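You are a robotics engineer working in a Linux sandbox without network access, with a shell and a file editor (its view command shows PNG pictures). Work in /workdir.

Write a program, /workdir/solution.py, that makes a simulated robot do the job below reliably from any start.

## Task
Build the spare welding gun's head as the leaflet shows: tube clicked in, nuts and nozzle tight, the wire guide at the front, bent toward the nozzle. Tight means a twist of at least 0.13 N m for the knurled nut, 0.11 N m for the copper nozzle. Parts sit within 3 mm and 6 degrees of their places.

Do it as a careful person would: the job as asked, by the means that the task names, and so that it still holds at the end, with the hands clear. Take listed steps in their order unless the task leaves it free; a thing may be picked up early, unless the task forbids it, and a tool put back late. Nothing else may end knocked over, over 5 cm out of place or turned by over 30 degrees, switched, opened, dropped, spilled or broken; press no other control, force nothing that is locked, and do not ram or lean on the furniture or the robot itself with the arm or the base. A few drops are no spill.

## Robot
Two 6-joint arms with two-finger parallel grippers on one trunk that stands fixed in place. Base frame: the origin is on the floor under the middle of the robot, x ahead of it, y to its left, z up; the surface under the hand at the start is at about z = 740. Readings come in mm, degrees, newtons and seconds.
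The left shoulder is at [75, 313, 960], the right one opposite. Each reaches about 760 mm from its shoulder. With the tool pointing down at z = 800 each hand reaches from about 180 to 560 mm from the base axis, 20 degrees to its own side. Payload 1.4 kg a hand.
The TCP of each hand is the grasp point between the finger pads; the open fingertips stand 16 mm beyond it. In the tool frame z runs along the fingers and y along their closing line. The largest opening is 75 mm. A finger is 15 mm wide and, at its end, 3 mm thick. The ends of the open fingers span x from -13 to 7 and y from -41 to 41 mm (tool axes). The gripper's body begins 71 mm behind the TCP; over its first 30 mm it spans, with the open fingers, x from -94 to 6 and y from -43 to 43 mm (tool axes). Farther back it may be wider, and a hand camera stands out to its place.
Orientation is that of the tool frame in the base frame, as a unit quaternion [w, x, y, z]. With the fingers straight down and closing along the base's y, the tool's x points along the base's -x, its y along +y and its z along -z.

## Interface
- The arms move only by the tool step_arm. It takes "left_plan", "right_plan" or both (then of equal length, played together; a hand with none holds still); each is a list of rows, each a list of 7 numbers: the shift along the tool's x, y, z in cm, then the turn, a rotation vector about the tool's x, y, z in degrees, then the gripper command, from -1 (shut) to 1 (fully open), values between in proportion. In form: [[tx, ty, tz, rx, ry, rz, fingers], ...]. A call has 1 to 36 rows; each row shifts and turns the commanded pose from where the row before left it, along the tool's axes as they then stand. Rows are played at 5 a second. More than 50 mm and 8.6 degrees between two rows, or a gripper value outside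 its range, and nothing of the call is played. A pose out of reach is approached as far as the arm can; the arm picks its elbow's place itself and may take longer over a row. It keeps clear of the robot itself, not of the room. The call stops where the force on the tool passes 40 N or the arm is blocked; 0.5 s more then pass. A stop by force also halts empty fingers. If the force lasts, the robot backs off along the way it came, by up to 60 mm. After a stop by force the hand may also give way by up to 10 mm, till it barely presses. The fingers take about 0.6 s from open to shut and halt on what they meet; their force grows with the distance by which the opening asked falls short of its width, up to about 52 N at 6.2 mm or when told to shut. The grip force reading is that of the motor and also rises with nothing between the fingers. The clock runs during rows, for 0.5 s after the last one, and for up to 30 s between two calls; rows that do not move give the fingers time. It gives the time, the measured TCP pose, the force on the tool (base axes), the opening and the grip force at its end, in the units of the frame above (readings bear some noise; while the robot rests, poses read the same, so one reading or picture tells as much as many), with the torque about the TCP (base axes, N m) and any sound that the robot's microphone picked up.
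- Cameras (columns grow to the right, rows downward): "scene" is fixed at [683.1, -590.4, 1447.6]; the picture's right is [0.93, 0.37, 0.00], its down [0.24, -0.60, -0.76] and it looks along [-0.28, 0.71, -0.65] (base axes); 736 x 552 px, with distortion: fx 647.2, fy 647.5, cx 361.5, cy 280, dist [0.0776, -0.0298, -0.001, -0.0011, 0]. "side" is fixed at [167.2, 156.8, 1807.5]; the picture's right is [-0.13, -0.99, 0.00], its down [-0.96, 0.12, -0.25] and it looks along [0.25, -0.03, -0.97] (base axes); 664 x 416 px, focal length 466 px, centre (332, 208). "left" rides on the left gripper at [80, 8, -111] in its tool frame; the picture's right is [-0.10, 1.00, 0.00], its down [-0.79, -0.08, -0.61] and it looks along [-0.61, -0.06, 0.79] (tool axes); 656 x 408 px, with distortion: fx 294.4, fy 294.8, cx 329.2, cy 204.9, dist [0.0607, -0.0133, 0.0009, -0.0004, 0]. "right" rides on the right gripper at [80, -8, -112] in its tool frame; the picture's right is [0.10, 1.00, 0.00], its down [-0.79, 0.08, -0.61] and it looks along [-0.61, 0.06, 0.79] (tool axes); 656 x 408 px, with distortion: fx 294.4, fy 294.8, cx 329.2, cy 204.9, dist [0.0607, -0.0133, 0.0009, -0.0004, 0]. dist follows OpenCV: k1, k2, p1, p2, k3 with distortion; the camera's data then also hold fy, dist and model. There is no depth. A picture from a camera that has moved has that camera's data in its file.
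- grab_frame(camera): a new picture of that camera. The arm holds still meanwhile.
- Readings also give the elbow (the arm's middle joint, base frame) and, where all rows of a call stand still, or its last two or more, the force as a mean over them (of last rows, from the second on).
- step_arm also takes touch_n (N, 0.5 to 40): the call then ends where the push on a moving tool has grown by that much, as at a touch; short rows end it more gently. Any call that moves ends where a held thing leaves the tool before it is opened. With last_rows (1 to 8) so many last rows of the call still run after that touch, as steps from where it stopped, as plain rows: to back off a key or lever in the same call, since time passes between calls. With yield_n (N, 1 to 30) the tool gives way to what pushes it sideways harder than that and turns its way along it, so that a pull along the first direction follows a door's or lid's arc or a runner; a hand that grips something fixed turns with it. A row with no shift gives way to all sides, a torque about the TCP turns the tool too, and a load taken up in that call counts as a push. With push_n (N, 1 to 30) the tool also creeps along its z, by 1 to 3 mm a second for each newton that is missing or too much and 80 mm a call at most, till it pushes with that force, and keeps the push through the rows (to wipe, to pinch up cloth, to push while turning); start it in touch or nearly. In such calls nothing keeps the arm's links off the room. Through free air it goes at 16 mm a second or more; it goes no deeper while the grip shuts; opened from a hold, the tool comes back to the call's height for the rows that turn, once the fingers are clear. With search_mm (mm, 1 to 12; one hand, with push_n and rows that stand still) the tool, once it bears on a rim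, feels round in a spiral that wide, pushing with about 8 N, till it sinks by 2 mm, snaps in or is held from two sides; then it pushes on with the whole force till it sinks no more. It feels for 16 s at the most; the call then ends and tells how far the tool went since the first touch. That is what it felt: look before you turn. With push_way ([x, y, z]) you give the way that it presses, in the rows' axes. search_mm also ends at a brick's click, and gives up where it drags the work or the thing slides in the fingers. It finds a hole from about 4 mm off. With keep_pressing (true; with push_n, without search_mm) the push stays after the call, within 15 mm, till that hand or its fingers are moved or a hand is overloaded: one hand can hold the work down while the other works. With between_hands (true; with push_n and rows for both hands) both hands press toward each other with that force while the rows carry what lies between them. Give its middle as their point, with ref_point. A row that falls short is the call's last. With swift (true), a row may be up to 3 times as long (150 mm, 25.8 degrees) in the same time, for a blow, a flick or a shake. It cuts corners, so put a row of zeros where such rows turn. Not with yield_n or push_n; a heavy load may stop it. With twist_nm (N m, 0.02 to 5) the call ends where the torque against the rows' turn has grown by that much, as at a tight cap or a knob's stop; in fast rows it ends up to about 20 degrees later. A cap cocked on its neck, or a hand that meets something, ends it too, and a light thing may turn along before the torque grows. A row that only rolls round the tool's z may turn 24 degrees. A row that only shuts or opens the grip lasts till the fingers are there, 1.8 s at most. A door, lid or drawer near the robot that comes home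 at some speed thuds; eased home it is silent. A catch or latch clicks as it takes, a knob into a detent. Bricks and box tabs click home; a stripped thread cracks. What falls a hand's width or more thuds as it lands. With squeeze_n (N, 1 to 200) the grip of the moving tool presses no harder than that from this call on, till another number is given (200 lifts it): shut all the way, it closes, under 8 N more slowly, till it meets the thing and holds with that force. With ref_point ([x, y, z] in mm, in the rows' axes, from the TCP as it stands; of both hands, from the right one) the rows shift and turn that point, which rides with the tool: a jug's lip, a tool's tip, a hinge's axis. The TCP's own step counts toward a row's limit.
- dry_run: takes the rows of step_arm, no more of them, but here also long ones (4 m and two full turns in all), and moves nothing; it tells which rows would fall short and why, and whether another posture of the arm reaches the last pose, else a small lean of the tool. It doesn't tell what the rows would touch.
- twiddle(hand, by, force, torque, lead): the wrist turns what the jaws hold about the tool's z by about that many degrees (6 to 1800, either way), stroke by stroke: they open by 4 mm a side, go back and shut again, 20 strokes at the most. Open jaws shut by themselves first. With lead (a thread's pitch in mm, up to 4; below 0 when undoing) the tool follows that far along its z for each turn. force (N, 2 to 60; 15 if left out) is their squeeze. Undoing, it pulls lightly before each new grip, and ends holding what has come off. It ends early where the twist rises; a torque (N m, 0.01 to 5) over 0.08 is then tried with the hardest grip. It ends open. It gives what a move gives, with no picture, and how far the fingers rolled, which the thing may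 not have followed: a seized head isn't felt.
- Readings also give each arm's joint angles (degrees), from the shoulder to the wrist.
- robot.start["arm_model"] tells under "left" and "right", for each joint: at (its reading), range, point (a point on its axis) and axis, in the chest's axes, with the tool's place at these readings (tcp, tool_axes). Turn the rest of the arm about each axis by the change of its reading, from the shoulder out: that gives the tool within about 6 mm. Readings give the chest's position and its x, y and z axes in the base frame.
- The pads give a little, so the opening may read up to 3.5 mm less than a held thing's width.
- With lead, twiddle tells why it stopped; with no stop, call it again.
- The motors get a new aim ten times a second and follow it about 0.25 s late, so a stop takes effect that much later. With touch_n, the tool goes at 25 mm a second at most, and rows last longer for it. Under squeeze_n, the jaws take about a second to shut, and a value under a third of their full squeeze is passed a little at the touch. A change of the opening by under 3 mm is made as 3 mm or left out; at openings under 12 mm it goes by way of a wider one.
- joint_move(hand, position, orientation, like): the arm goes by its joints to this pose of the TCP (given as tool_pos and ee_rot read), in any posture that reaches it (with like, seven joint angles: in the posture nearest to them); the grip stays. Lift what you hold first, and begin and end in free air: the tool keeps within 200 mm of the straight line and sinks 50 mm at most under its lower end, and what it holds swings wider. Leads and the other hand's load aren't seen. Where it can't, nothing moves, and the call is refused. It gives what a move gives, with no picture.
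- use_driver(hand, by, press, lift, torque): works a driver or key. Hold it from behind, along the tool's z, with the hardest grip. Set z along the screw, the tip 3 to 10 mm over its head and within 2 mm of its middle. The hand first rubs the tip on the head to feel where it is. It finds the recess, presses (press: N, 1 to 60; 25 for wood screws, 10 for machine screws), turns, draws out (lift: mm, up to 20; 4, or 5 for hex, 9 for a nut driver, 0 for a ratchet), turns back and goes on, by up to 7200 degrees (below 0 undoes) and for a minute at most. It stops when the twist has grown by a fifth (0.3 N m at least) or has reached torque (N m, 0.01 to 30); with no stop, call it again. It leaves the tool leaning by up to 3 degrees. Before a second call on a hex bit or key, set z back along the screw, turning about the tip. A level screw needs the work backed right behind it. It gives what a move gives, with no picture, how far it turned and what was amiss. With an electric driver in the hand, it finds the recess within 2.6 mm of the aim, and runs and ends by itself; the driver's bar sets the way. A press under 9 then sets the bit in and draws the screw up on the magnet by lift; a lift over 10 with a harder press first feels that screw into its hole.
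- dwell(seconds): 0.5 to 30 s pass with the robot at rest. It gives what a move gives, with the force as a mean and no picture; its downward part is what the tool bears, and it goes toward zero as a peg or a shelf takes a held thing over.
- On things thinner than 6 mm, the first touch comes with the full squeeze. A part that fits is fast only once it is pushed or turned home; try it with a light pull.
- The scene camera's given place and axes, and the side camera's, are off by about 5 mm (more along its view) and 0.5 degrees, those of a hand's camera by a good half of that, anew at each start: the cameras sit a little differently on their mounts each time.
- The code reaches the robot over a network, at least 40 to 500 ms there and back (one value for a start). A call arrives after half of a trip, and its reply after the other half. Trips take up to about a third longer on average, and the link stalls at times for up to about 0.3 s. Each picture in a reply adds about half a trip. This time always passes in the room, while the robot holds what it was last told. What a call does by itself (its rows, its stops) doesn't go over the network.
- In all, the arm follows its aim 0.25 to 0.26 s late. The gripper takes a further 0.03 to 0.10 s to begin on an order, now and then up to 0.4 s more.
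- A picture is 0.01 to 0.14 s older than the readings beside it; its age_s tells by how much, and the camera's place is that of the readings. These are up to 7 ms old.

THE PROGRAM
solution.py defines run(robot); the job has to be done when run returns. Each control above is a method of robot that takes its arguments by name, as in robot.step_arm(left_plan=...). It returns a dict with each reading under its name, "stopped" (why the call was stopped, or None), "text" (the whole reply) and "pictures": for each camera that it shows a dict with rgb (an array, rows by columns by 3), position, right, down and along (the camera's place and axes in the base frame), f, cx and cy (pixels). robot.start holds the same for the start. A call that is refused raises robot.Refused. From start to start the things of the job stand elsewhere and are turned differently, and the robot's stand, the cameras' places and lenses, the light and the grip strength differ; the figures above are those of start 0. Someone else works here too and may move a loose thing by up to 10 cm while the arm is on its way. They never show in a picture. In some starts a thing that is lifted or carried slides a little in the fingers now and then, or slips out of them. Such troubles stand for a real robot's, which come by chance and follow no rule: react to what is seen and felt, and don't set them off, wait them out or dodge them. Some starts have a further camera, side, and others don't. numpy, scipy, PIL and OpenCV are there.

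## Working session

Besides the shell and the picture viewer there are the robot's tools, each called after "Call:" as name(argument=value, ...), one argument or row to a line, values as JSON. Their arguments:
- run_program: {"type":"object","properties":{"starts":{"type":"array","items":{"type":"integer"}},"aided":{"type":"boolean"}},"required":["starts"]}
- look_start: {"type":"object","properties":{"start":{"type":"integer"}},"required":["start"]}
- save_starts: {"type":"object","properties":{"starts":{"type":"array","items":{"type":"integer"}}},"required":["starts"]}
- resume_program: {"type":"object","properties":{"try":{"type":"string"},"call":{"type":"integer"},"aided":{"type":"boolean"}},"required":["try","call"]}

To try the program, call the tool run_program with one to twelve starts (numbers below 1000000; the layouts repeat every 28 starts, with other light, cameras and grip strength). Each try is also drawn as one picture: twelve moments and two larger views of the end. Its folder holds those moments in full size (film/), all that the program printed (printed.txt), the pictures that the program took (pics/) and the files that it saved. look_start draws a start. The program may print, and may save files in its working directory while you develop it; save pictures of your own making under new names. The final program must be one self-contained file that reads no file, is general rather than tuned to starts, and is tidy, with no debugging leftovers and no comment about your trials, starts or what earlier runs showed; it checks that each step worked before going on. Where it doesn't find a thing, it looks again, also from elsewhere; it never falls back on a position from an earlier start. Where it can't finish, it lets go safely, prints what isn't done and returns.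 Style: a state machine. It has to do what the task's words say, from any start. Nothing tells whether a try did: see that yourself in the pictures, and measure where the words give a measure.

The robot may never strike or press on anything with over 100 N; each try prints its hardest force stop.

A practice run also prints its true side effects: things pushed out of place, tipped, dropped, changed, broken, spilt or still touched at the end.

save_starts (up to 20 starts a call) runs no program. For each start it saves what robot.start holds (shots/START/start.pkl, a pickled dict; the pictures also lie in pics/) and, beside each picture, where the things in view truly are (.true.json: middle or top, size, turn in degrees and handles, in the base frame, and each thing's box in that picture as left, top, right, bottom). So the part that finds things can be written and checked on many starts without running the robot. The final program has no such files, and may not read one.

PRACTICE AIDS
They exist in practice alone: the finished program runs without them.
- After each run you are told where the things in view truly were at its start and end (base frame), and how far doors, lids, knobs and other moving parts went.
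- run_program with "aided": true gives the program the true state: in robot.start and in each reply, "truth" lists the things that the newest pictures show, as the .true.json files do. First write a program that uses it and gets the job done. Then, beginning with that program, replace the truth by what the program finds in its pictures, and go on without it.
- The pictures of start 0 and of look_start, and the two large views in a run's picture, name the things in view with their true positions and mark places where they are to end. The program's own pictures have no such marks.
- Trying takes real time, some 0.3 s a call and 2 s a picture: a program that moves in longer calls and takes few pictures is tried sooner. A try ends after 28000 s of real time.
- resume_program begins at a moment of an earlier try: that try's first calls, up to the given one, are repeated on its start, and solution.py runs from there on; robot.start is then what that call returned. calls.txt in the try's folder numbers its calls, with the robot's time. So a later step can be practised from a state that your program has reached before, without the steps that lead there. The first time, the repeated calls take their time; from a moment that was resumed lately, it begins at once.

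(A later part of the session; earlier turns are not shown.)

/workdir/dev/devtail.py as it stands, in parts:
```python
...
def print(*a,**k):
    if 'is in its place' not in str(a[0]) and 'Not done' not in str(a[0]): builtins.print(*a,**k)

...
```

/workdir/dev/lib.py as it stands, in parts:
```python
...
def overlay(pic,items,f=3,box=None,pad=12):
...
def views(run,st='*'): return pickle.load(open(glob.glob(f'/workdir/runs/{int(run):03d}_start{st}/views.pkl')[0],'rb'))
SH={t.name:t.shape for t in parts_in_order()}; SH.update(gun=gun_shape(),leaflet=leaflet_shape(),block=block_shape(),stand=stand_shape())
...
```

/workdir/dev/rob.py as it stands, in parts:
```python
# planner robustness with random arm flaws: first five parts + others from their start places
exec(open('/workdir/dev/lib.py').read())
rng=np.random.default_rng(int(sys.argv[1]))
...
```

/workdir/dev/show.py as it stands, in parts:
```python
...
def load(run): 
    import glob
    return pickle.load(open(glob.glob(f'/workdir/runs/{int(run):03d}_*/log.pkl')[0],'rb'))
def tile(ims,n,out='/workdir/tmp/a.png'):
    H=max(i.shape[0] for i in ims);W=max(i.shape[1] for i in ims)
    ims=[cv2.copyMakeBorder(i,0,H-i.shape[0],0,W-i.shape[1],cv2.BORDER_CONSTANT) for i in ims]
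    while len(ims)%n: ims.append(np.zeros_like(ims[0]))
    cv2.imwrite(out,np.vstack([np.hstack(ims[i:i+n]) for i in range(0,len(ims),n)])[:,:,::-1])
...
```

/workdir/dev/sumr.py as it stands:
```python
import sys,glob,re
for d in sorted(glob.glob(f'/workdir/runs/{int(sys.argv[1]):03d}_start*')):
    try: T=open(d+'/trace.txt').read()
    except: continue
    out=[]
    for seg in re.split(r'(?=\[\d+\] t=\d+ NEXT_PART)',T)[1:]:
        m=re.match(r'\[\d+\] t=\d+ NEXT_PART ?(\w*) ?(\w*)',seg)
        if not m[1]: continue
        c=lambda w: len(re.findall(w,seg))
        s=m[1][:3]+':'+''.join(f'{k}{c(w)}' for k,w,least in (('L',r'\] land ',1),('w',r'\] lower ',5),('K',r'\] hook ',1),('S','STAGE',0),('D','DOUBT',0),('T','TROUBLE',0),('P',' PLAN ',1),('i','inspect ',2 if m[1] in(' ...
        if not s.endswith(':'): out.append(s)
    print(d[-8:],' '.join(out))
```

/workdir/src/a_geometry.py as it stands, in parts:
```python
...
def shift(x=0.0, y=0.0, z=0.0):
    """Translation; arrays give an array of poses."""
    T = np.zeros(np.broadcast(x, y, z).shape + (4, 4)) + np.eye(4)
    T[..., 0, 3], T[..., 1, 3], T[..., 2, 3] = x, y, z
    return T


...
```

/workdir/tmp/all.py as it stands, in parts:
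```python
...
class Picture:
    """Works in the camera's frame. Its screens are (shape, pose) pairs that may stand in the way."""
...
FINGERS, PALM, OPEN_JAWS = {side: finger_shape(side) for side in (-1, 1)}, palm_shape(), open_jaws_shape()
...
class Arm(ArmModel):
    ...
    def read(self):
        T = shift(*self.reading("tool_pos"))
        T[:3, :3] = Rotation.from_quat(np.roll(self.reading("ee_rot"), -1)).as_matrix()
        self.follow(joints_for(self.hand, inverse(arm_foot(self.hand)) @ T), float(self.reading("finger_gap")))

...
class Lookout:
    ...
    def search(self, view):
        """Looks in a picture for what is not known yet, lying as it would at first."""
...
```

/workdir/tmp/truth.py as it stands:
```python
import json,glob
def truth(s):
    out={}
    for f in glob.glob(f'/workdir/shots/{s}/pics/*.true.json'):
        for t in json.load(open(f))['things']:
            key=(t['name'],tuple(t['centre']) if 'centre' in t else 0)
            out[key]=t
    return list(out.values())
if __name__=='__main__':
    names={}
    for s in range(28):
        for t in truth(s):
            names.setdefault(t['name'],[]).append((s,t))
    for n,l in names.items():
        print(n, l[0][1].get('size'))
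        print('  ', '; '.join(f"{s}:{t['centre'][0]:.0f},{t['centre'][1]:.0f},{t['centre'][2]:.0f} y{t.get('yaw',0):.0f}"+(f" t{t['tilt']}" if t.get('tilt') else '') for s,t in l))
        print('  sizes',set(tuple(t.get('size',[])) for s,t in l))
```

Call:
run_program(
  starts=[57,67,48,49,50,51,52,53,54,55,59,61],
)

```text
start 57: the program ran to its end; ended at 240 s after 127 calls; force stops 0; side effects: none; picture: runs/048_start57/film.png
truly, at the start (base frame, mm): collimator lens middle [435.0, 195.0, 746.0], turned -94.0 degrees; focus lens middle [666.0, -38.0, 746.0], turned 112.0 degrees; seal frame middle [532.0, 402.0, 744.0], turned -131.0 degrees; cover glass middle [629.0, 257.0, 746.0], turned 87.0 degrees; front plate middle [543.0, 229.0, 752.0], turned -6.0 degrees; guide arm middle [512.0, -112.0, 746.0], turned -154.0 degrees; wire guide middle [611.0, -232.0, 800.0], turned -90.0 degrees; knurled nut middle [450.0, 61.0, 750.0], turned -111.0 degrees; knurled nut middle [446.0, -146.0, 750.0], turned -128.0 degrees; scale tube middle [533.0, -232.0, 783.0], turned -90.0 degrees; copper nozzle middle [409.0, -197.0, 758.0], turned -119.0 degrees; blue work t-shirt middle [546.0, -609.0, 777.0], its own corners (two of the hem, then the upper outer ends) [[447.0, -649.0, 742.0], [540.0, -575.0, 743.0], [455.0, -495.0, 741.0], [498.0, -665.0, 741.0]], the middle of its top edge [653.0, -506.0, 742.0], 14% lying open
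truly, at the end (base frame, mm): collimator lens middle [548.0, 18.0, 828.0], turned -90.0 degrees; focus lens middle [614.0, -58.0, 760.0], turned 101.0 degrees; seal frame middle [532.0, 402.0, 744.0], turned -131.0 degrees; cover glass middle [629.0, 257.0, 746.0], turned 87.0 degrees; front plate middle [543.0, 229.0, 752.0], turned -6.0 degrees; guide arm middle [512.0, -112.0, 746.0], turned -154.0 degrees; wire guide middle [611.0, -232.0, 800.0], turned -90.0 degrees; knurled nut middle [450.0, 61.0, 750.0], turned -111.0 degrees; knurled nut middle [446.0, -146.0, 750.0], turned -128.0 degrees; scale tube middle [533.0, -232.0, 783.0], turned -90.0 degrees; copper nozzle middle [409.0, -197.0, 758.0], turned -119.0 degrees; blue work t-shirt middle [546.0, -609.0, 777.0], its own corners (two of the hem, then the upper outer ends) [[447.0, -649.0, 742.0], [540.0, -575.0, 743.0], [455.0, -495.0, 741.0], [498.0, -665.0, 741.0]], the middle of its top edge [653.0, -506.0, 742.0], 14% lying open
dropped focus lens [ 55. 107. 128.]
[109] Trouble in fit: the focus lens slipped out of the fingers.
[114] Trouble in plan: neither hand can take the focus lens.
[117] Trouble in plan: neither hand can take the focus lens.
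[120] Trouble in plan: neither hand can take the focus lens.
[123] Trouble in plan: neither hand can take the focus lens.
[126] Trouble in plan: neither hand can take the focus lens.
end: calls 127 t=240.0 real=411 todo 10

start 67: the program ran to its end; ended at 544 s after 368 calls; force stops 0; side effects: none; picture: runs/048_start67/film.png
truly, at the start (base frame, mm): collimator lens middle [653.0, -18.0, 746.0], turned 64.0 degrees; focus lens middle [568.0, 278.0, 746.0], turned 32.0 degrees; seal frame middle [355.0, 5.0, 744.0], turned 109.0 degrees; cover glass middle [447.0, 303.0, 746.0], turned 73.0 degrees; front plate middle [441.0, 147.0, 752.0], turned -169.0 degrees; guide arm middle [499.0, -72.0, 746.0], turned -125.0 degrees; wire guide middle [611.0, -182.0, 800.0], turned -90.0 degrees; knurled nut middle [532.0, 173.0, 750.0], turned -68.0 degrees; knurled nut middle [420.0, -24.0, 750.0], turned -116.0 degrees; scale tube middle [533.0, -182.0, 783.0], turned -90.0 degrees; copper nozzle middle [330.0, -111.0, 758.0], turned -102.0 degrees
truly, at the end (base frame, mm): collimator lens middle [548.0, 68.0, 828.0], turned 90.0 degrees; focus lens middle [548.0, 67.0, 840.0], turned 90.0 degrees; seal frame middle [548.0, 68.0, 850.0], turned 90.0 degrees; cover glass middle [548.0, 68.0, 861.0], turned 90.0 degrees; front plate middle [548.0, 67.0, 879.0], turned -89.0 degrees; guide arm middle [499.0, -72.0, 746.0], turned -125.0 degrees; wire guide middle [611.0, -182.0, 800.0], turned -90.0 degrees; knurled nut middle [548.0, 42.0, 894.0], turned -114.0 degrees; knurled nut middle [548.0, 94.0, 894.0], turned -158.0 degrees; scale tube middle [567.0, -146.0, 748.0], turned -103.0 degrees; copper nozzle middle [330.0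, -111.0, 758.0], turned -102.0 degrees; blue work t-shirt middle [546.0, -559.0, 777.0], its own corners (two of the hem, then the upper outer ends) [[447.0, -599.0, 742.0], [540.0, -525.0, 743.0], [455.0, -445.0, 741.0], [498.0, -615.0, 741.0]], the middle of its top edge [653.0, -456.0, 742.0], 14% lying open
[107] Trouble in fit: the focus lens slipped out of the fingers.
dropped scale tube [219.   1.  80.]
[324] Trouble in fit: the scale tube slipped out of the fingers.
[353] Trouble in take: something is in the way of the right hand.
[358] Trouble in plan: neither hand can take the scale tube.
[361] Trouble in plan: neither hand can take the scale tube.
[364] Trouble in plan: neither hand can take the scale tube.
[367] Trouble in plan: neither hand can take the scale tube.
end: calls 368 t=543.8 real=1079 todo 4

start 48: the program ran to its end; ended at 951 s after 591 calls; force stops 0; side effects: none; picture: runs/048_start48/film.png
truly, at the start (base frame, mm): collimator lens middle [329.0, 85.0, 746.0], turned 111.0 degrees; focus lens middle [453.0, 62.0, 746.0], turned -158.0 degrees; seal frame middle [612.0, -147.0, 744.0], turned 77.0 degrees; cover glass middle [422.0, 194.0, 746.0], turned 125.0 degrees; front plate middle [554.0, 142.0, 752.0], turned -103.0 degrees; guide arm middle [599.0, -52.0, 746.0], turned -23.0 degrees; wire guide middle [561.0, -332.0, 800.0], turned -90.0 degrees; knurled nut middle [285.0, -123.0, 750.0], turned -11.0 degrees; knurled nut middle [397.0, -55.0, 750.0], turned 23.0 degrees; scale tube middle [483.0, -332.0, 783.0], turned -90.0 degrees; copper nozzle middle [357.0, -196.0, 758.0], turned -56.0 degrees
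truly, at the end (base frame, mm): collimator lens middle [498.0, -83.0, 828.0], turned 90.0 degrees; focus lens middle [498.0, -82.0, 840.0], turned -90.0 degrees; seal frame middle [498.0, -82.0, 850.0], turned 90.0 degrees; cover glass middle [498.0, -83.0, 861.0], turned 90.0 degrees; front plate middle [497.0, -82.0, 879.0], turned -90.0 degrees; guide arm middle [481.0, -82.0, 885.0], turned -90.0 degrees; wire guide middle [468.0, -83.0, 925.0], turned -92.0 degrees; knurled nut middle [498.0, -108.0, 894.0], turned -70.0 degrees; knurled nut middle [498.0, -56.0, 894.0], turned -31.0 degrees; scale tube middle [497.0, -82.0, 909.0], turned 29.0 degrees; copper nozzle middle [497.0, -82.0, 958.0], turned -139.0 degrees
[135] Trouble in fit: the cover glass slipped out of the fingers.
[247] Trouble in take: something is in the way of the right hand.
dropped knurled nut [  29. -202.   36.]
[267] Trouble in fit: the knurled nut slipped out of the fingers.
dropped scale tube [103.   7. 146.]
[347] Trouble in fit: the scale tube slipped out of the fingers.
dropped wire guide [172.  41. 103.]
[465] Trouble in fit: the wire guide slipped out of the fingers.
end: calls 591 t=951.2 real=1868 todo 0

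start 49: the program ran to its end; ended at 670 s after 397 calls; force stops 0; side effects: none; picture: runs/048_start49/film.png
truly, at the start (base frame, mm): collimator lens middle [316.0, 280.0, 746.0], turned -18.0 degrees; focus lens middle [439.0, 274.0, 746.0], turned 78.0 degrees; seal frame middle [633.0, 351.0, 744.0], turned 35.0 degrees; cover glass middle [577.0, 234.0, 746.0], turned -142.0 degrees; front plate middle [634.0, -41.0, 752.0], turned -178.0 degrees; guide arm middle [452.0, -95.0, 746.0], turned 55.0 degrees; wire guide middle [561.0, -182.0, 800.0], turned -90.0 degrees; knurled nut middle [286.0, 205.0, 750.0], turned -54.0 degrees; knurled nut middle [451.0, -37.0, 750.0], turned -50.0 degrees; scale tube middle [483.0, -182.0, 783.0], turned -90.0 degrees; copper nozzle middle [300.0, -133.0, 758.0], turned -92.0 degrees; blue work t-shirt middle [496.0, -559.0, 777.0], its own corners (two of the hem, then the upper outer ends) [[397.0, -599.0, 742.0], [490.0, -525.0, 743.0], [405.0, -445.0, 741.0], [448.0, -615.0, 741.0]], the middle of its top edge [603.0, -456.0, 742.0], 14% lying open
truly, at the end (base frame, mm): collimator lens middle [498.0, 67.0, 828.0], turned 90.0 degrees; focus lens middle [498.0, 67.0, 840.0], turned -90.0 degrees; seal frame middle [498.0, 67.0, 850.0], turned -89.0 degrees; cover glass middle [498.0, 68.0, 861.0], turned 90.0 degrees; front plate middle [498.0, 68.0, 879.0], turned -90.0 degrees; guide arm middle [481.0, 68.0, 885.0], turned -90.0 degrees; wire guide middle [469.0, 67.0, 925.0], turned -91.0 degrees; knurled nut middle [498.0, 94.0, 894.0], turned 36.0 degrees; knurled nut middle [498.0, 42.0, 894.0], turned -88.0 degrees; scale tube middle [498.0, 68.0, 909.0], turned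 -134.0 degrees; copper nozzle middle [498.0, 68.0, 958.0], turned -61.0 degrees; blue work t-shirt middle [496.0, -559.0, 777.0], its own corners (two of the hem, then the upper outer ends) [[397.0, -599.0, 742.0], [490.0, -525.0, 743.0], [405.0, -445.0, 741.0], [448.0, -615.0, 741.0]], the middle of its top edge [603.0, -456.0, 742.0], 14% lying open
[287] Trouble in set_down: the guide arm slipped out of the fingers.
[332] Trouble in take: the copper nozzle slipped out of the fingers.
end: calls 397 t=669.8 real=1360 todo 0

start 50: the program ran to its end; ended at 912 s after 567 calls; force stops 0; side effects: none; picture: runs/048_start50/film.png
truly, at the start (base frame, mm): collimator lens middle [618.0, 471.0, 746.0], turned -141.0 degrees; focus lens middle [664.0, 334.0, 746.0], turned 78.0 degrees; seal frame middle [335.0, 247.0, 744.0], turned 14.0 degrees; cover glass middle [361.0, 415.0, 746.0], turned -114.0 degrees; front plate middle [528.0, 355.0, 752.0], turned 96.0 degrees; guide arm middle [530.0, -16.0, 746.0], turned 168.0 degrees; wire guide middle [561.0, -132.0, 800.0], turned -90.0 degrees; knurled nut middle [299.0, 55.0, 750.0], turned 110.0 degrees; knurled nut middle [452.0, 214.0, 750.0], turned -50.0 degrees; scale tube middle [483.0, -132.0, 783.0], turned -90.0 degrees; copper nozzle middle [428.0, -109.0, 758.0], turned -85.0 degrees; blue work t-shirt middle [496.0, -508.0, 777.0], its own corners (two of the hem, then the upper outer ends) [[398.0, -548.0, 742.0], [491.0, -475.0, 743.0], [405.0, -395.0, 741.0], [448.0, -565.0, 741.0]], the middle of its top edge [603.0, -406.0, 742.0], 14% lying open
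truly, at the end (base frame, mm): collimator lens middle [498.0, 118.0, 828.0], turned 90.0 degrees; focus lens middle [498.0, 118.0, 840.0], turned -90.0 degrees; seal frame middle [498.0, 118.0, 850.0], turned 90.0 degrees; cover glass middle [498.0, 118.0, 861.0], turned -90.0 degrees; front plate middle [498.0, 118.0, 879.0], turned -90.0 degrees; guide arm middle [530.0, -16.0, 746.0], turned 168.0 degrees; wire guide middle [561.0, -132.0, 800.0], turned -90.0 degrees; knurled nut middle [498.0, 144.0, 894.0], turned 176.0 degrees; knurled nut middle [411.0, 680.0, 750.0], turned -88.0 degrees; scale tube middle [483.0, -132.0, 783.0], turned -90.0 degrees; copper nozzle middle [428.0, -109.0, 758.0], turned -85.0 degrees; blue work t-shirt middle [496.0, -508.0, 777.0], its own corners (two of the hem, then the upper outer ends) [[398.0, -548.0, 742.0], [491.0, -475.0, 743.0], [405.0, -395.0, 741.0], [448.0, -565.0, 741.0]], the middle of its top edge [603.0, -406.0, 742.0], 14% lying open
[38] Trouble in fit: the collimator lens slipped out of the fingers.
[91] Trouble in fit: the focus lens slipped out of the fingers.
[110] Trouble in fit: the focus lens slipped out of the fingers.
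dropped cover glass [-125.  -25.  169.]
[198] Trouble in fit: the cover glass slipped out of the fingers.
[328] Trouble in approach: the knurled nut is not where it was.
[347] Trouble in fit: the knurled nut slipped out of the fingers.
[401] Trouble in find: the knurled nut was not found.
[456] Trouble in find: the knurled nut was not found.
[511] Trouble in find: the knurled nut was not found.
[566] Trouble in find: the knurled nut was not found.
end: calls 567 t=912.2 real=1616 todo 5

start 51: the program ran to its end; ended at 629 s after 337 calls; force stops 0; side effects: none; picture: runs/048_start51/film.png
truly, at the start (base frame, mm): collimator lens middle [508.0, 150.0, 746.0], turned -86.0 degrees; focus lens middle [299.0, 159.0, 746.0], turned 78.0 degrees; seal frame middle [621.0, 166.0, 744.0], turned 133.0 degrees; cover glass middle [508.0, 276.0, 746.0], turned 12.0 degrees; front plate middle [628.0, 0.0, 752.0], turned -7.0 degrees; guide arm middle [422.0, 154.0, 746.0], turned -52.0 degrees; wire guide middle [561.0, -232.0, 800.0], turned -90.0 degrees; knurled nut middle [341.0, -66.0, 750.0], turned -95.0 degrees; knurled nut middle [396.0, 46.0, 750.0], turned -30.0 degrees; scale tube middle [483.0, -232.0, 783.0], turned -90.0 degrees; copper nozzle middle [406.0, -208.0, 749.0], turned -135.0 degrees
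truly, at the end (base frame, mm): collimator lens middle [498.0, 17.0, 828.0], turned -90.0 degrees; focus lens middle [498.0, 18.0, 840.0], turned 90.0 degrees; seal frame middle [498.0, 18.0, 850.0], turned 90.0 degrees; cover glass middle [498.0, 18.0, 861.0], turned -90.0 degrees; front plate middle [498.0, 18.0, 879.0], turned -90.0 degrees; guide arm middle [422.0, 155.0, 746.0], turned -52.0 degrees; wire guide middle [561.0, -232.0, 800.0], turned -90.0 degrees; knurled nut middle [498.0, 44.0, 889.0], turned 44.0 degrees; knurled nut middle [396.0, 46.0, 750.0], turned -30.0 degrees; scale tube middle [483.0, -232.0, 783.0], turned -90.0 degrees; copper nozzle middle [406.0, -208.0, 749.0], turned -135.0 degrees; blue work t-shirt middle [496.0, -609.0, 777.0], its own corners (two of the hem, then the upper outer ends) [[397.0, -649.0, 742.0], [490.0, -575.0, 743.0], [405.0, -495.0, 741.0], [448.0, -665.0, 741.0]], the middle of its top edge [603.0, -506.0, 742.0], 14% lying open
dropped focus lens [-64. -72. 170.]
[75] Trouble in fit: the focus lens slipped out of the fingers.
[83] Trouble in approach: the focus lens is not where it was.
[90] Trouble in approach: the focus lens is not where it was.
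[97] Trouble in approach: the focus lens is not where it was.
[104] Trouble in approach: the focus lens is not where it was.
dropped knurled nut [  60. -119.   93.]
[240] Trouble in fit: the knurled nut slipped out of the fingers.
[249] Trouble in approach: the knurled nut is not where it was.
[325] Trouble in check: the knurled nut does not sit in its place.
[330] Trouble in plan: neither hand can take the knurled nut.
[333] Trouble in plan: neither hand can take the knurled nut.
[336] Trouble in plan: neither hand can take the knurled nut.
end: calls 337 t=628.8 real=1180 todo 6

start 52: the program ran to its end; ended at 647 s after 405 calls; force stops 0; side effects: none; picture: runs/048_start52/film.png
truly, at the start (base frame, mm): collimator lens middle [637.0, -126.0, 746.0], turned 97.0 degrees; focus lens middle [398.0, -236.0, 746.0], turned -138.0 degrees; seal frame middle [389.0, 72.0, 744.0], turned 25.0 degrees; cover glass middle [535.0, 131.0, 746.0], turned -81.0 degrees; front plate middle [440.0, 198.0, 752.0], turned 147.0 degrees; guide arm middle [329.0, -361.0, 746.0], turned -8.0 degrees; wire guide middle [561.0, -332.0, 800.0], turned -90.0 degrees; knurled nut middle [411.0, -106.0, 750.0], turned -128.0 degrees; knurled nut middle [352.0, -110.0, 750.0], turned -127.0 degrees; scale tube middle [483.0, -332.0, 783.0], turned -90.0 degrees; copper nozzle middle [381.0, -355.0, 749.0], turned -149.0 degrees
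truly, at the end (base frame, mm): collimator lens middle [498.0, -82.0, 828.0], turned 90.0 degrees; focus lens middle [498.0, -83.0, 840.0], turned -90.0 degrees; seal frame middle [498.0, -83.0, 850.0], turned 90.0 degrees; cover glass middle [498.0, -83.0, 861.0], turned -90.0 degrees; front plate middle [497.0, -83.0, 879.0], turned -90.0 degrees; guide arm middle [481.0, -83.0, 885.0], turned -90.0 degrees; wire guide middle [469.0, -83.0, 925.0], turned -91.0 degrees; knurled nut middle [498.0, -56.0, 894.0], turned -166.0 degrees; knurled nut middle [498.0, -108.0, 894.0], turned 53.0 degrees; scale tube middle [497.0, -83.0, 909.0], turned -46.0 degrees; copper nozzle middle [497.0, -83.0, 958.0], turned 161.0 degrees
dropped scale tube [168.  -6. 128.]
[254] Trouble in fit: the scale tube slipped out of the fingers.
dropped copper nozzle [208. -52. 132.]
[344] Trouble in fit: the copper nozzle slipped out of the fingers.
end: calls 405 t=646.5 real=1371 todo 0

start 53: the program ran to its end; ended at 585 s after 287 calls; force stops 0; side effects: none; picture: runs/048_start53/film.png
truly, at the start (base frame, mm): collimator lens middle [623.0, 328.0, 746.0], turned -13.0 degrees; focus lens middle [636.0, 219.0, 746.0], turned 96.0 degrees; seal frame middle [384.0, 330.0, 744.0], turned -172.0 degrees; cover glass middle [479.0, 421.0, 746.0], turned 141.0 degrees; front plate middle [328.0, 142.0, 752.0], turned -172.0 degrees; guide arm middle [377.0, -188.0, 746.0], turned -57.0 degrees; wire guide middle [561.0, -132.0, 800.0], turned -90.0 degrees; knurled nut middle [354.0, 263.0, 750.0], turned 164.0 degrees; knurled nut middle [323.0, 60.0, 750.0], turned 30.0 degrees; scale tube middle [483.0, -132.0, 783.0], turned -90.0 degrees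; copper nozzle middle [392.0, 1.0, 758.0], turned -120.0 degrees; blue work t-shirt middle [496.0, -508.0, 777.0], its own corners (two of the hem, then the upper outer ends) [[398.0, -548.0, 742.0], [491.0, -475.0, 743.0], [405.0, -395.0, 741.0], [448.0, -565.0, 741.0]], the middle of its top edge [603.0, -406.0, 742.0], 14% lying open
truly, at the end (base frame, mm): collimator lens middle [498.0, 118.0, 828.0], turned -90.0 degrees; focus lens middle [498.0, 118.0, 840.0], turned 90.0 degrees; seal frame middle [498.0, 118.0, 850.0], turned -90.0 degrees; cover glass middle [498.0, 118.0, 861.0], turned -90.0 degrees; front plate middle [498.0, 118.0, 879.0], turned 90.0 degrees; guide arm middle [377.0, -188.0, 746.0], turned -57.0 degrees; wire guide middle [562.0, -132.0, 800.0], turned -89.0 degrees; knurled nut middle [498.0, 92.0, 894.0], turned -103.0 degrees; knurled nut middle [498.0, 144.0, 894.0], turned 95.0 degrees; scale tube middle [608.0, 109.0, 748.0], turned -102.0 degrees; copper nozzle middle [392.0, 1.0, 758.0], turned -120.0 degrees; blue work t-shirt middle [496.0, -508.0, 777.0], its own corners (two of the hem, then the upper outer ends) [[398.0, -548.0, 742.0], [491.0, -475.0, 743.0], [405.0, -395.0, 741.0], [448.0, -565.0, 741.0]], the middle of its top edge [603.0, -406.0, 742.0], 14% lying open
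dropped front plate [  -1. -110.  162.]
[157] Trouble in fit: the front plate slipped out of the fingers.
dropped scale tube [125.   3. 155.]
[267] Trouble in fit: the scale tube slipped out of the fingers.
[273] Trouble in plan: neither hand can take the scale tube.
[276] Trouble in plan: neither hand can take the scale tube.
[279] Trouble in plan: neither hand can take the scale tube.
[282] Trouble in plan: neither hand can take the scale tube.
[285] Trouble in plan: neither hand can take the scale tube.
end: calls 287 t=584.9 real=1038 todo 4

start 54: the program ran to its end; ended at 469 s after 275 calls; force stops 0; side effects: none; picture: runs/048_start54/film.png
truly, at the start (base frame, mm): collimator lens middle [400.0, 161.0, 746.0], turned -103.0 degrees; focus lens middle [577.0, 235.0, 746.0], turned -90.0 degrees; seal frame middle [308.0, 145.0, 744.0], turned 137.0 degrees; cover glass middle [602.0, 45.0, 746.0], turned -74.0 degrees; front plate middle [402.0, 265.0, 752.0], turned -41.0 degrees; guide arm middle [607.0, -81.0, 746.0], turned -93.0 degrees; wire guide middle [561.0, -282.0, 800.0], turned -90.0 degrees; knurled nut middle [381.0, -43.0, 750.0], turned -87.0 degrees; knurled nut middle [380.0, -106.0, 750.0], turned -135.0 degrees; scale tube middle [483.0, -282.0, 783.0], turned -90.0 degrees; copper nozzle middle [441.0, -195.0, 749.0], turned -16.0 degrees
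truly, at the end (base frame, mm): collimator lens middle [498.0, -33.0, 828.0], turned -90.0 degrees; focus lens middle [498.0, -32.0, 840.0], turned -90.0 degrees; seal frame middle [498.0, -33.0, 850.0], turned 90.0 degrees; cover glass middle [498.0, -32.0, 861.0], turned -90.0 degrees; front plate middle [498.0, -32.0, 879.0], turned -90.0 degrees; guide arm middle [607.0, -81.0, 746.0], turned -93.0 degrees; wire guide middle [561.0, -282.0, 800.0], turned -90.0 degrees; knurled nut middle [498.0, -6.0, 894.0], turned -171.0 degrees; knurled nut middle [498.0, -58.0, 894.0], turned 168.0 degrees; scale tube middle [604.0, -178.0, 748.0], turned 8.0 degrees; copper nozzle middle [441.0, -195.0, 749.0], turned -16.0 degrees; blue work t-shirt middle [496.0, -659.0, 777.0], its own corners (two of the hem, then the upper outer ends) [[397.0, -699.0, 742.0], [490.0, -625.0, 743.0], [405.0, -545.0, 741.0], [448.0, -715.0, 741.0]], the middle of its top edge [603.0, -556.0, 742.0], 14% lying open
dropped knurled nut [  11. -105.  118.]
[184] Trouble in fit: the knurled nut slipped out of the fingers.
dropped scale tube [154.   4. 117.]
[257] Trouble in fit: the scale tube slipped out of the fingers.
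[262] Trouble in plan: neither hand can take the scale tube.
[265] Trouble in plan: neither hand can take the scale tube.
[268] Trouble in plan: neither hand can take the scale tube.
[271] Trouble in plan: neither hand can take the scale tube.
[274] Trouble in plan: neither hand can take the scale tube.
end: calls 275 t=469.3 real=898 todo 4

start 55: the program ran to its end; ended at 818 s after 454 calls; force stops 0; side effects: none; picture: runs/048_start55/film.png
truly, at the start (base frame, mm): collimator lens middle [605.0, 145.0, 746.0], turned 119.0 degrees; focus lens middle [580.0, 259.0, 746.0], turned -153.0 degrees; seal frame middle [302.0, -45.0, 744.0], turned 122.0 degrees; cover glass middle [510.0, 397.0, 746.0], turned 92.0 degrees; front plate middle [347.0, 233.0, 752.0], turned 156.0 degrees; guide arm middle [456.0, -146.0, 746.0], turned 19.0 degrees; wire guide middle [561.0, -232.0, 800.0], turned -90.0 degrees; knurled nut middle [427.0, 111.0, 750.0], turned -33.0 degrees; knurled nut middle [350.0, -134.0, 750.0], turned 53.0 degrees; scale tube middle [483.0, -232.0, 783.0], turned -90.0 degrees; copper nozzle middle [306.0, -234.0, 749.0], turned 107.0 degrees; blue work t-shirt middle [496.0, -608.0, 777.0], its own corners (two of the hem, then the upper outer ends) [[398.0, -648.0, 742.0], [491.0, -575.0, 743.0], [405.0, -495.0, 741.0], [448.0, -665.0, 741.0]], the middle of its top edge [603.0, -506.0, 742.0], 14% lying open
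truly, at the end (base frame, mm): collimator lens middle [498.0, 18.0, 828.0], turned 90.0 degrees; focus lens middle [498.0, 18.0, 840.0], turned 90.0 degrees; seal frame middle [498.0, 18.0, 850.0], turned 90.0 degrees; cover glass middle [498.0, 18.0, 861.0], turned -90.0 degrees; front plate middle [498.0, 18.0, 879.0], turned 90.0 degrees; guide arm middle [481.0, 18.0, 885.0], turned -90.0 degrees; wire guide middle [469.0, 18.0, 925.0], turned -88.0 degrees; knurled nut middle [498.0, 44.0, 894.0], turned 162.0 degrees; knurled nut middle [498.0, -8.0, 894.0], turned 39.0 degrees; scale tube middle [497.0, 18.0, 909.0], turned 14.0 degrees; copper nozzle middle [497.0, 18.0, 958.0], turned 99.0 degrees; blue work t-shirt middle [496.0, -608.0, 777.0], its own corners (two of the hem, then the upper outer ends) [[398.0, -648.0, 742.0], [491.0, -575.0, 743.0], [405.0, -495.0, 741.0], [448.0, -665.0, 741.0]], the middle of its top edge [603.0, -506.0, 742.0], 14% lying open
dropped knurled nut [-93. -76. 105.]
[219] Trouble in fit: the knurled nut slipped out of the fingers.
dropped guide arm [121. -53. 191.]
[334] Trouble in fit: the guide arm slipped out of the fingers.
dropped copper nozzle [ 197. -117.   69.]
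[383] Trouble in fit: the copper nozzle slipped out of the fingers.
end: calls 454 t=818.0 real=1560 todo 0

start 59: the program ran to its end; ended at 667 s after 405 calls; force stops 0; side effects: gh arm is still touched; picture: runs/048_start59/film.png
truly, at the start (base frame, mm): collimator lens middle [618.0, 73.0, 746.0], turned 21.0 degrees; focus lens middle [477.0, 316.0, 746.0], turned -155.0 degrees; seal frame middle [366.0, 237.0, 744.0], turned -48.0 degrees; cover glass middle [569.0, 288.0, 746.0], turned -80.0 degrees; front plate middle [542.0, 188.0, 752.0], turned -142.0 degrees; guide arm middle [370.0, -335.0, 746.0], turned -24.0 degrees; wire guide middle [561.0, -232.0, 800.0], turned -90.0 degrees; knurled nut middle [461.0, 181.0, 750.0], turned -27.0 degrees; knurled nut middle [379.0, 61.0, 750.0], turned -77.0 degrees; scale tube middle [483.0, -232.0, 783.0], turned -90.0 degrees; copper nozzle middle [321.0, -225.0, 758.0], turned -104.0 degrees
truly, at the end (base frame, mm): collimator lens middle [498.0, 18.0, 828.0], turned -90.0 degrees; focus lens middle [498.0, 17.0, 840.0], turned 90.0 degrees; seal frame middle [498.0, 17.0, 850.0], turned 90.0 degrees; cover glass middle [498.0, 18.0, 861.0], turned -90.0 degrees; front plate middle [498.0, 18.0, 879.0], turned 90.0 degrees; guide arm middle [339.0, -394.0, 1033.0], turned 24.0 degrees; wire guide middle [561.0, -232.0, 800.0], turned -90.0 degrees; knurled nut middle [498.0, -8.0, 894.0], turned -8.0 degrees; knurled nut middle [498.0, 44.0, 894.0], turned 151.0 degrees; scale tube middle [498.0, 18.0, 909.0], turned -2.0 degrees; copper nozzle middle [321.0, -225.0, 758.0], turned -104.0 degrees; blue work t-shirt middle [496.0, -609.0, 777.0], its own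 corners (two of the hem, then the upper outer ends) [[397.0, -649.0, 742.0], [490.0, -575.0, 743.0], [405.0, -495.0, 741.0], [448.0, -665.0, 741.0]], the middle of its top edge [603.0, -506.0, 742.0], 14% lying open
dropped scale tube [215.  -2.  77.]
[249] Trouble in fit: the scale tube slipped out of the fingers.
dropped guide arm [262. -33. 109.]
[311] Trouble in fit: the guide arm slipped out of the fingers.
[328] Trouble in approach: the guide arm is not where it was.
[352] Trouble in take: the guide arm is not between the fingers.
[367] Trouble in approach: the guide arm is not where it was.
[376] Trouble in approach: the guide arm is not where it was.
[404] Trouble in take: the guide arm is not between the fingers.
end: calls 405 t=667.2 real=1267 todo 3

start 61: the program ran to its end; ended at 1313 s after 660 calls; force stops 0; side effects: none; picture: runs/048_start61/film.png
truly, at the start (base frame, mm): collimator lens middle [394.0, 271.0, 746.0], turned 42.0 degrees; focus lens middle [529.0, 127.0, 746.0], turned -175.0 degrees; seal frame middle [455.0, 169.0, 744.0], turned -88.0 degrees; cover glass middle [633.0, 105.0, 746.0], turned 79.0 degrees; front plate middle [651.0, 201.0, 752.0], turned -21.0 degrees; guide arm middle [399.0, 34.0, 746.0], turned 51.0 degrees; wire guide middle [561.0, -332.0, 800.0], turned -90.0 degrees; knurled nut middle [314.0, -47.0, 750.0], turned -62.0 degrees; knurled nut middle [370.0, -36.0, 750.0], turned 99.0 degrees; scale tube middle [483.0, -332.0, 783.0], turned -90.0 degrees; copper nozzle middle [417.0, -204.0, 749.0], turned 41.0 degrees
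truly, at the end (base frame, mm): collimator lens middle [498.0, -82.0, 828.0], turned 90.0 degrees; focus lens middle [498.0, -82.0, 840.0], turned -90.0 degrees; seal frame middle [498.0, -82.0, 850.0], turned -90.0 degrees; cover glass middle [498.0, -82.0, 861.0], turned 90.0 degrees; front plate middle [498.0, -82.0, 879.0], turned -90.0 degrees; guide arm middle [482.0, -82.0, 885.0], turned -90.0 degrees; wire guide middle [469.0, -82.0, 925.0], turned -92.0 degrees; knurled nut middle [498.0, -56.0, 894.0], turned -99.0 degrees; knurled nut middle [498.0, -108.0, 894.0], turned 45.0 degrees; scale tube middle [497.0, -82.0, 909.0], turned -120.0 degrees; copper nozzle middle [497.0, -82.0, 958.0], turned 176.0 degrees
dropped cover glass [-146.  113.   99.]
[126] Trouble in fit: the cover glass slipped out of the fingers.
dropped knurled nut [-27. -70. 197.]
[209] Trouble in fit: the knurled nut slipped out of the fingers.
[409] Trouble in fit: the guide arm does not go onto the boss.
[499] Trouble in fit: the guide arm does not go onto the boss.
dropped wire guide [ 86.  -3. 176.]
[601] Trouble in fit: the wire guide slipped out of the fingers.
end: calls 660 t=1312.4 real=2853 todo 0
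```

```bash
cd /workdir/dev; python sumr.py 48; python - <<'E'
exec(open('lib.py').read())
ims=[]
for st,back in ((57,-1),(67,-1),(53,-1),(54,-1),(51,-1),(59,-1)):
    V=views(48,st); v=V[back]; p=Picture(v['data']); items=[(SH[f[0]],f[1]) for f in v['fits'] if f[2]]
    im=overlay(p,items or [(OPEN_JAWS,shift(z=-500))],1,box=(0,0,656,408)); cv2.putText(im,f"{st} v{len(V)+back} {v['hand'][0]}",(2,14),0,.5,(0,255,255),1); ims.append(im)
tile(ims,2)
E
```

```text
_start48 col:w6 cov:T1P3X1 fro:L2 knu:L9T2P5 sca:L3T1P3 gui:w6 cop:L2 wir:L13S1T1P5
_start49 col:w6 foc:L2 fro:L2 knu:L2 knu:L3 gui:w6S1T1P3X1 cop:T1P3
_start50 col:w6T1P3X1 foc:L2T2P5X2 sea:L2P3 cov:T1P3 fro:L5 knu:L5 knu:T6P7X1
_start51 col:w13 foc:L2w9T5P11 knu:L8T6P9
_start52 col:w6 cov:L2 fro:S1P2 sca:T1P3 gui:w6K2 cop:T1P3
_start53 col:w6 foc:L2P3 sea:L2 fro:L2T1P3 knu:L3 knu:L2 sca:T6P7
_start54 col:w6 foc:w7 knu:T1P3 sca:T6P7
_start55 col:w7 foc:L3 sea:L6 cov:L2 knu:L2T1P3 knu:L2 gui:w6T1P3 cop:T1P3 wir:L2
_start57 col:L3w6S1P2 foc:D1T6P7
_start59 col:w7 cov:L2 fro:L2 knu:L4 sca:S1T1P4 gui:S1T6P11
_start61 col:w6 cov:T1P3 fro:L2 knu:L2T1P3 sca:L2 gui:L7w14K17T2P2 cop:L2S1P2 wir:L2S1T1P4
_start67 col:w6S1P2 foc:T1P3X1 sea:L2 fro:L2 knu:L2 knu:L2 sca:S1T6P8
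```

View /workdir/tmp/a.png

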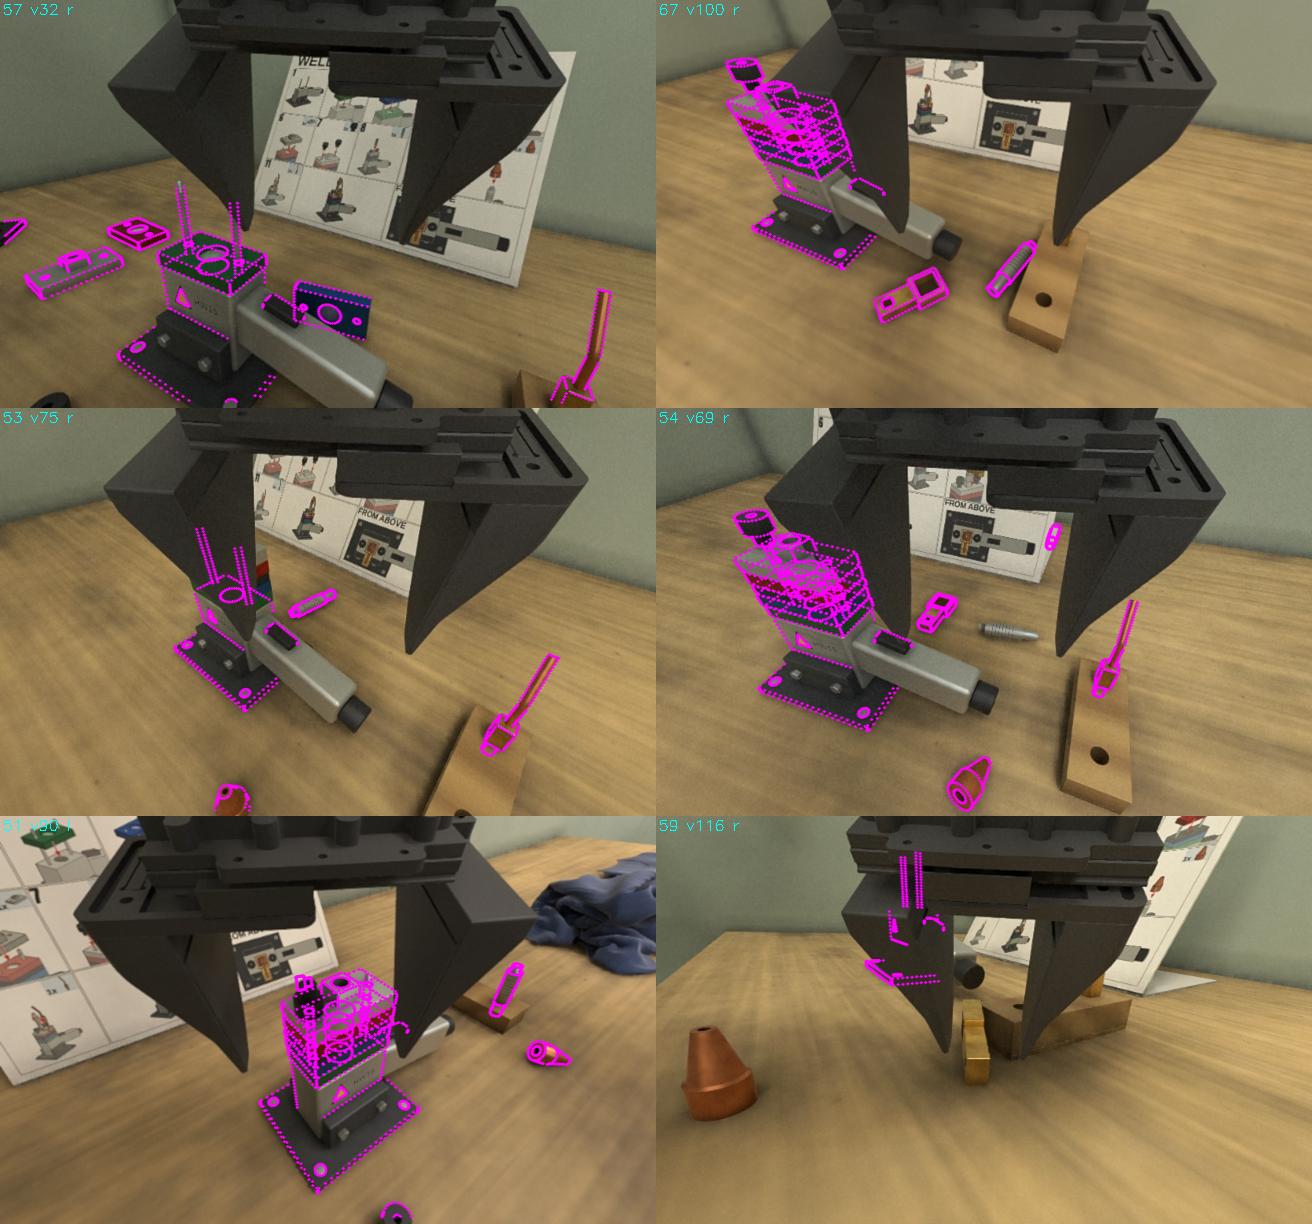

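```bash
cd /workdir/dev; python - <<'E'
exec(open('lib.py').read())
import re
for d in sorted(glob.glob('/workdir/runs/04[2-8]_start*')):
    try: L=pickle.load(open(d+'/log.pkl','rb'))
    except: continue
    for k,l in enumerate(L):
        if 'left the tool' in l['text']:
            h=int('(right hand)' in l['text']); t=lambda l: float(re.search(r't: ([\d.]+)',l['text'])[1])
            print(d[-11:],l['call'],re.search(r'stopped in row \d+',l['text'])[0],l['tool'][h][:3,3].round(),'from',L[k-1]['tool'][h][:3,3].round(), re.findall('heard.*',l['text']))
E
for s in 54 51; do sed -n '/DROPPED/,$p' ../runs/048_start$s/trace.txt | grep -v "hover\|lower\|  land\|RECOVER\|NEXT_\|checkpoint\|CHECK\|FIT [a-z]" | cut -c1-170 | tail -n $((s==54?8:48)); done
```

```text
/042_start7 38 stopped in row 1 [-157.  107.   35.] from [-158.  104.   30.] []
043_start15 124 stopped in row 5 [-146.   -9.  193.] from [-147.   20.   40.] []
043_start15 287 stopped in row 1 [350. -43.  37.] from [351. -46.  34.] []
047_start44 447 stopped in row 1 [386. -45.  42.] from [385. -50.  32.] []
047_start47 68 stopped in row 7 [-74. -42. 226.] from [-155.  -99.   40.] []
048_start48 135 stopped in row 1 [-284.  -78.   44.] from [-285.  -84.   39.] []
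048_start49 287 stopped in row 13 [ 224. -114.  140.] from [155. -60.  42.] ['heard: thud']
048_start50 38 stopped in row 1 [-347.  117.   52.] from [-346.  116.   43.] []
048_start50 91 stopped in row 5 [-172.  129.   81.] from [-209.  157.   39.] []
048_start50 110 stopped in row 5 [-147.   99.   94.] from [-190.  136.   42.] []
048_start50 347 stopped in row 5 [-78. -65. 191.] from [-76. -36.  49.] []
048_start67 107 stopped in row 5 [-149.    4.  146.] from [-218.   15.   37.] []
[268] t=458 PLAN scale tube
[268] TROUBLE neither hand can take the scale tube v69 gun q0.81 c0.92 n166; fron q0.82 c0.95 n103; knur q0.85 c0.98 n82; focu q0.81 c0.76 n56; coll q0.85 c0.78 n42; seal
[271] t=462 PLAN scale tube
[271] TROUBLE neither hand can take the scale tube v69 gun q0.81 c0.92 n166; fron q0.82 c0.95 n103; knur q0.85 c0.98 n82; focu q0.81 c0.76 n56; coll q0.85 c0.78 n42; seal
[274] t=467 PLAN scale tube
[274] TROUBLE neither hand can take the scale tube v69 gun q0.81 c0.92 n166; fron q0.82 c0.95 n103; knur q0.85 c0.98 n82; focu q0.81 c0.76 n56; coll q0.85 c0.78 n42; seal
[274] t=467 GIVE_UP scale tube
[274] t=467 FINISH scale tube
[201] t=351 PLAN front plate
[201] t=351 APPROACH front plate
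   v52 gun q0.87 c0.34 n27; fron q0.83 c0.71 n184
[203] t=359 TAKE front plate
  [206] glance tool-in-goal [-2.4 2.3 -19.2 -0.0 -0.3 0.2] goal moved [-0.0 0.1 0.0] v53 gun q0.87 c0.52 n27; fron q0.83 c0.67 n180
  [208] glance tool-in-goal [-1.5 0.6 -18.6 -0.0 -0.2 0.1] goal moved [-0.0 0.1 0.0] v54 fron q0.83 c0.67 n180
  [221] land   off [0.1 -0.4 -5.3] rot [-0.2 -0.0 -0.1] lead [2.4 0.2 2.4] F [1.2 -0.8 -0.5] 
  inspect [-0.1 -0.5 -0.3 0.0 -0.1 -0.1] v58 q0.86 c0.67 
[226] t=390 PLAN knurled nut
[226] t=390 APPROACH knurled nut
   v59 knur q0.84 c0.62 n82; scal q0.82 c0.21 n79; copp q0.83 c0.90 n105; wire q0.86 c0.94 n35
[228] t=411 TAKE knurled nut
  [231] glance tool-in-goal [3.2 -1.4 -18.0 0.4 0.1 -0.2] goal moved [0.0 -0.0 0.0] v60 knur q0.81 c0.66 n84
  [238] DROPPED knurled nut at [60.2 -119.3 93.4]
[240] TROUBLE the knurled nut slipped out of the fingers v60 knur q0.81 c0.66 n84
[243] t=427 PLAN knurled nut
[243] t=427 FIND knurled nut
[246] t=435 PLAN knurled nut
[246] t=435 APPROACH knurled nut
[249] TROUBLE the knurled nut is not where it was v62 gun q0.85 c0.80 n89; knur FAIL q0.29 c0.70 n83; scal q0.82 c0.19 n32; copp q0.71 c0.96 n97
[252] t=464 PLAN knurled nut
[252] t=464 FIND knurled nut
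[255] t=471 PLAN knurled nut
[255] t=471 APPROACH knurled nut
   v64 gun q0.85 c0.79 n90; knur FAIL q0.26 c0.68 n83; scal q0.89 c0.20 n16; copp q0.71 c0.96 n99
[258] t=494 TAKE knurled nut
  [261] glance tool-in-goal [-0.3 -0.3 -18.3 0.2 0.0 0.2] goal moved [0.0 0.0 0.0] v65 gun q0.83 c0.77 n62; knur FAIL q0.27 c0.70 n83
  [276] land   off [0.4 -0.0 -1.0] rot [0.3 -0.3 0.1] lead [1.0 -0.8 -0.9] F [3.2 -1.1 2.6] 
  [279] land   off [-0.7 -0.2 -0.9] rot [0.2 -0.2 -0.0] lead [1.1 -0.7 -3.9] F [2.7 -1.3 3.8] 
  [286] land   off [2.0 -0.5 -0.9] rot [-0.0 0.1 0.0] lead [0.7 -0.4 -3.1] F [3.2 -0.8 4.0] 
  [295] land   off [1.0 1.6 -1.0] rot [0.5 -0.2 0.0] lead [1.2 -2.0 -4.4] F [4.0 -1.1 3.8] 
  [304] land   off [-1.8 -1.2 -0.9] rot [0.1 -0.2 0.1] lead [0.7 0.4 -4.0] F [4.1 -0.8 5.0] 
  [309] land   off [0.2 0.8 -1.2] rot [0.3 -0.4 -0.0] lead [1.2 -1.1 -6.2] F [2.2 -0.4 3.7] 
  [312] land   off [-0.6 -0.0 -0.7] rot [0.2 -0.2 -0.0] lead [-0.0 -0.6 -4.9] F [4.7 -1.8 3.7] 
  [315] land   off [1.9 0.9 -6.1] rot [0.2 -0.3 -0.1] lead [0.5 -1.6 0.1] F [1.5 0.0 0.6] 
  [316] turned off [3.0 0.5 -1.4] rot [1.2 -0.5 -11.5] lead [-1.1 -1.3 -13.8] F [-5.0 2.8 1.6] 
  [317] eased  off [2.1 0.1 6.8] rot [0.3 -0.0 -11.9] lead [-0.4 -1.0 1.7] F [-3.6 0.7 -2.2] 
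[325] TROUBLE the knurled nut does not sit in its place v89 fron q0.85 c0.59 n112; cove q0.86 c0.31 n54; focu q0.85 c0.62 n53; seal q0.84 c0.69 n51; coll q0.84 c0.63 n33;
[328] t=594 PLAN knurled nut
[328] t=594 FIND knurled nut
[330] t=597 PLAN knurled nut
[330] TROUBLE neither hand can take the knurled nut v90 gun q0.78 c0.82 n223; fron q0.77 c0.73 n164; cove q0.81 c0.75 n56; coll q0.82 c0.70 n42; seal q0.78 c0.70 n49; foc
[333] t=609 PLAN knurled nut
[333] TROUBLE neither hand can take the knurled nut v90 gun q0.78 c0.82 n223; fron q0.77 c0.73 n164; cove q0.81 c0.75 n56; coll q0.82 c0.70 n42; seal q0.78 c0.70 n49; foc
[336] t=620 PLAN knurled nut
[336] TROUBLE neither hand can take the knurled nut v90 gun q0.78 c0.82 n223; fron q0.77 c0.73 n164; cove q0.81 c0.75 n56; coll q0.82 c0.70 n42; seal q0.78 c0.70 n49; foc
[336] t=620 GIVE_UP knurled nut
[336] t=620 FINISH knurled nut
```

```bash
cd /workdir/dev; cat > vp.py <<'E'
exec(open('/workdir/dev/lib.py').read())
# vp.py run:start:name:lo:hi ...
ims=[]
for a in sys.argv[1:]:
    run,st,name,lo,hi=a.split(':'); V=views(run,st)
    for i in range(int(lo),min(int(hi)+1,len(V))):
        v=V[i]; F=[f for f in v['fits'] if f[0].startswith(name) and (name!='knur' or f[1][2,3]>0)]
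        for f in F[-2:]:
            p=Picture(v['data']); im=overlay(p,[(SH[f[0]],f[1])],190,pad=22); cv2.putText(im,f"{st}/{i}{v['hand'][0]} {'ok' if f[2] else 'NO'} q{f[3]:.2f} c{f[4]:.2f}",(2,12),0,.42,(0,255,255),1); ims.append(im)
tile(ims,8)
E
sed -n '/DROPPED focus/,/FIT focus/p' ../runs/048_start51/trace.txt | grep -v "RECOVER\|FIND\| PLAN" | cut -c1-150;  python vp.py 48:51:focu:17:32 48:51:knur:61:65
```

```text
  [73] DROPPED focus lens at [-63.7 -72.3 170.0]
[75] TROUBLE the focus lens slipped out of the fingers v19 focu q0.88 c0.83 n133
  left width 40 open 58 tilt 32->32 tcp [-10.2 0.0 19.2] FIT at [-78.9 -78.1 -0.1] lean 0
[81] t=150 APPROACH focus lens
[83] TROUBLE the focus lens is not where it was v21 gun q0.80 c0.83 n188; focu FAIL q0.39 c0.82 n121; focu q0.88 c0.82 n111; fron q0.80 c0.62 n167; kn
  left width 40 open 58 tilt 32->32 tcp [-10.2 0.0 19.2] FIT at [-78.8 -77.9 -0.1] lean 0
[88] t=165 APPROACH focus lens
[90] TROUBLE the focus lens is not where it was v23 gun q0.80 c0.82 n187; focu FAIL q0.35 c0.80 n122; focu q0.88 c0.83 n112; fron q0.79 c0.62 n167; kn
  left width 40 open 58 tilt 32->32 tcp [-10.2 0.0 19.2] FIT at [-79.0 -78.0 -0.1] lean 0
[95] t=179 APPROACH focus lens
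[97] TROUBLE the focus lens is not where it was v25 gun q0.80 c0.82 n188; focu FAIL q0.37 c0.79 n122; focu q0.88 c0.83 n111; fron q0.79 c0.62 n167; kn
  left width 40 open 58 tilt 32->32 tcp [-10.2 0.0 19.2] FIT at [-79.0 -78.0 -0.1] lean 0
[102] t=193 APPROACH focus lens
[104] TROUBLE the focus lens is not where it was v27 gun q0.79 c0.81 n188; focu FAIL q0.35 c0.78 n122; focu q0.88 c0.83 n120; fron q0.79 c0.63 n172; k
  left width 40 open 58 tilt 32->32 tcp [-10.2 0.0 19.2] FIT at [-79.0 -77.9 -0.1] lean 0
[109] t=208 APPROACH focus lens
   v29 gun q0.80 c0.82 n188; focu FAIL q0.34 c0.77 n122; focu q0.88 c0.84 n118; fron q0.78 c0.62 n169; knur q0.79 c0.73 n42; knur q0.81 c0.85 n52; sca
[111] t=214 TAKE focus lens
  [114] glance tool-in-goal [4.0 -1.3 -18.9 0.5 0.2 -0.3] goal moved [0.0 0.0 0.0] v30 gun q0.79 c0.73 n155; focu FAIL q0.36 c0.70 n121
[120] t=223 FIT focus lens
```

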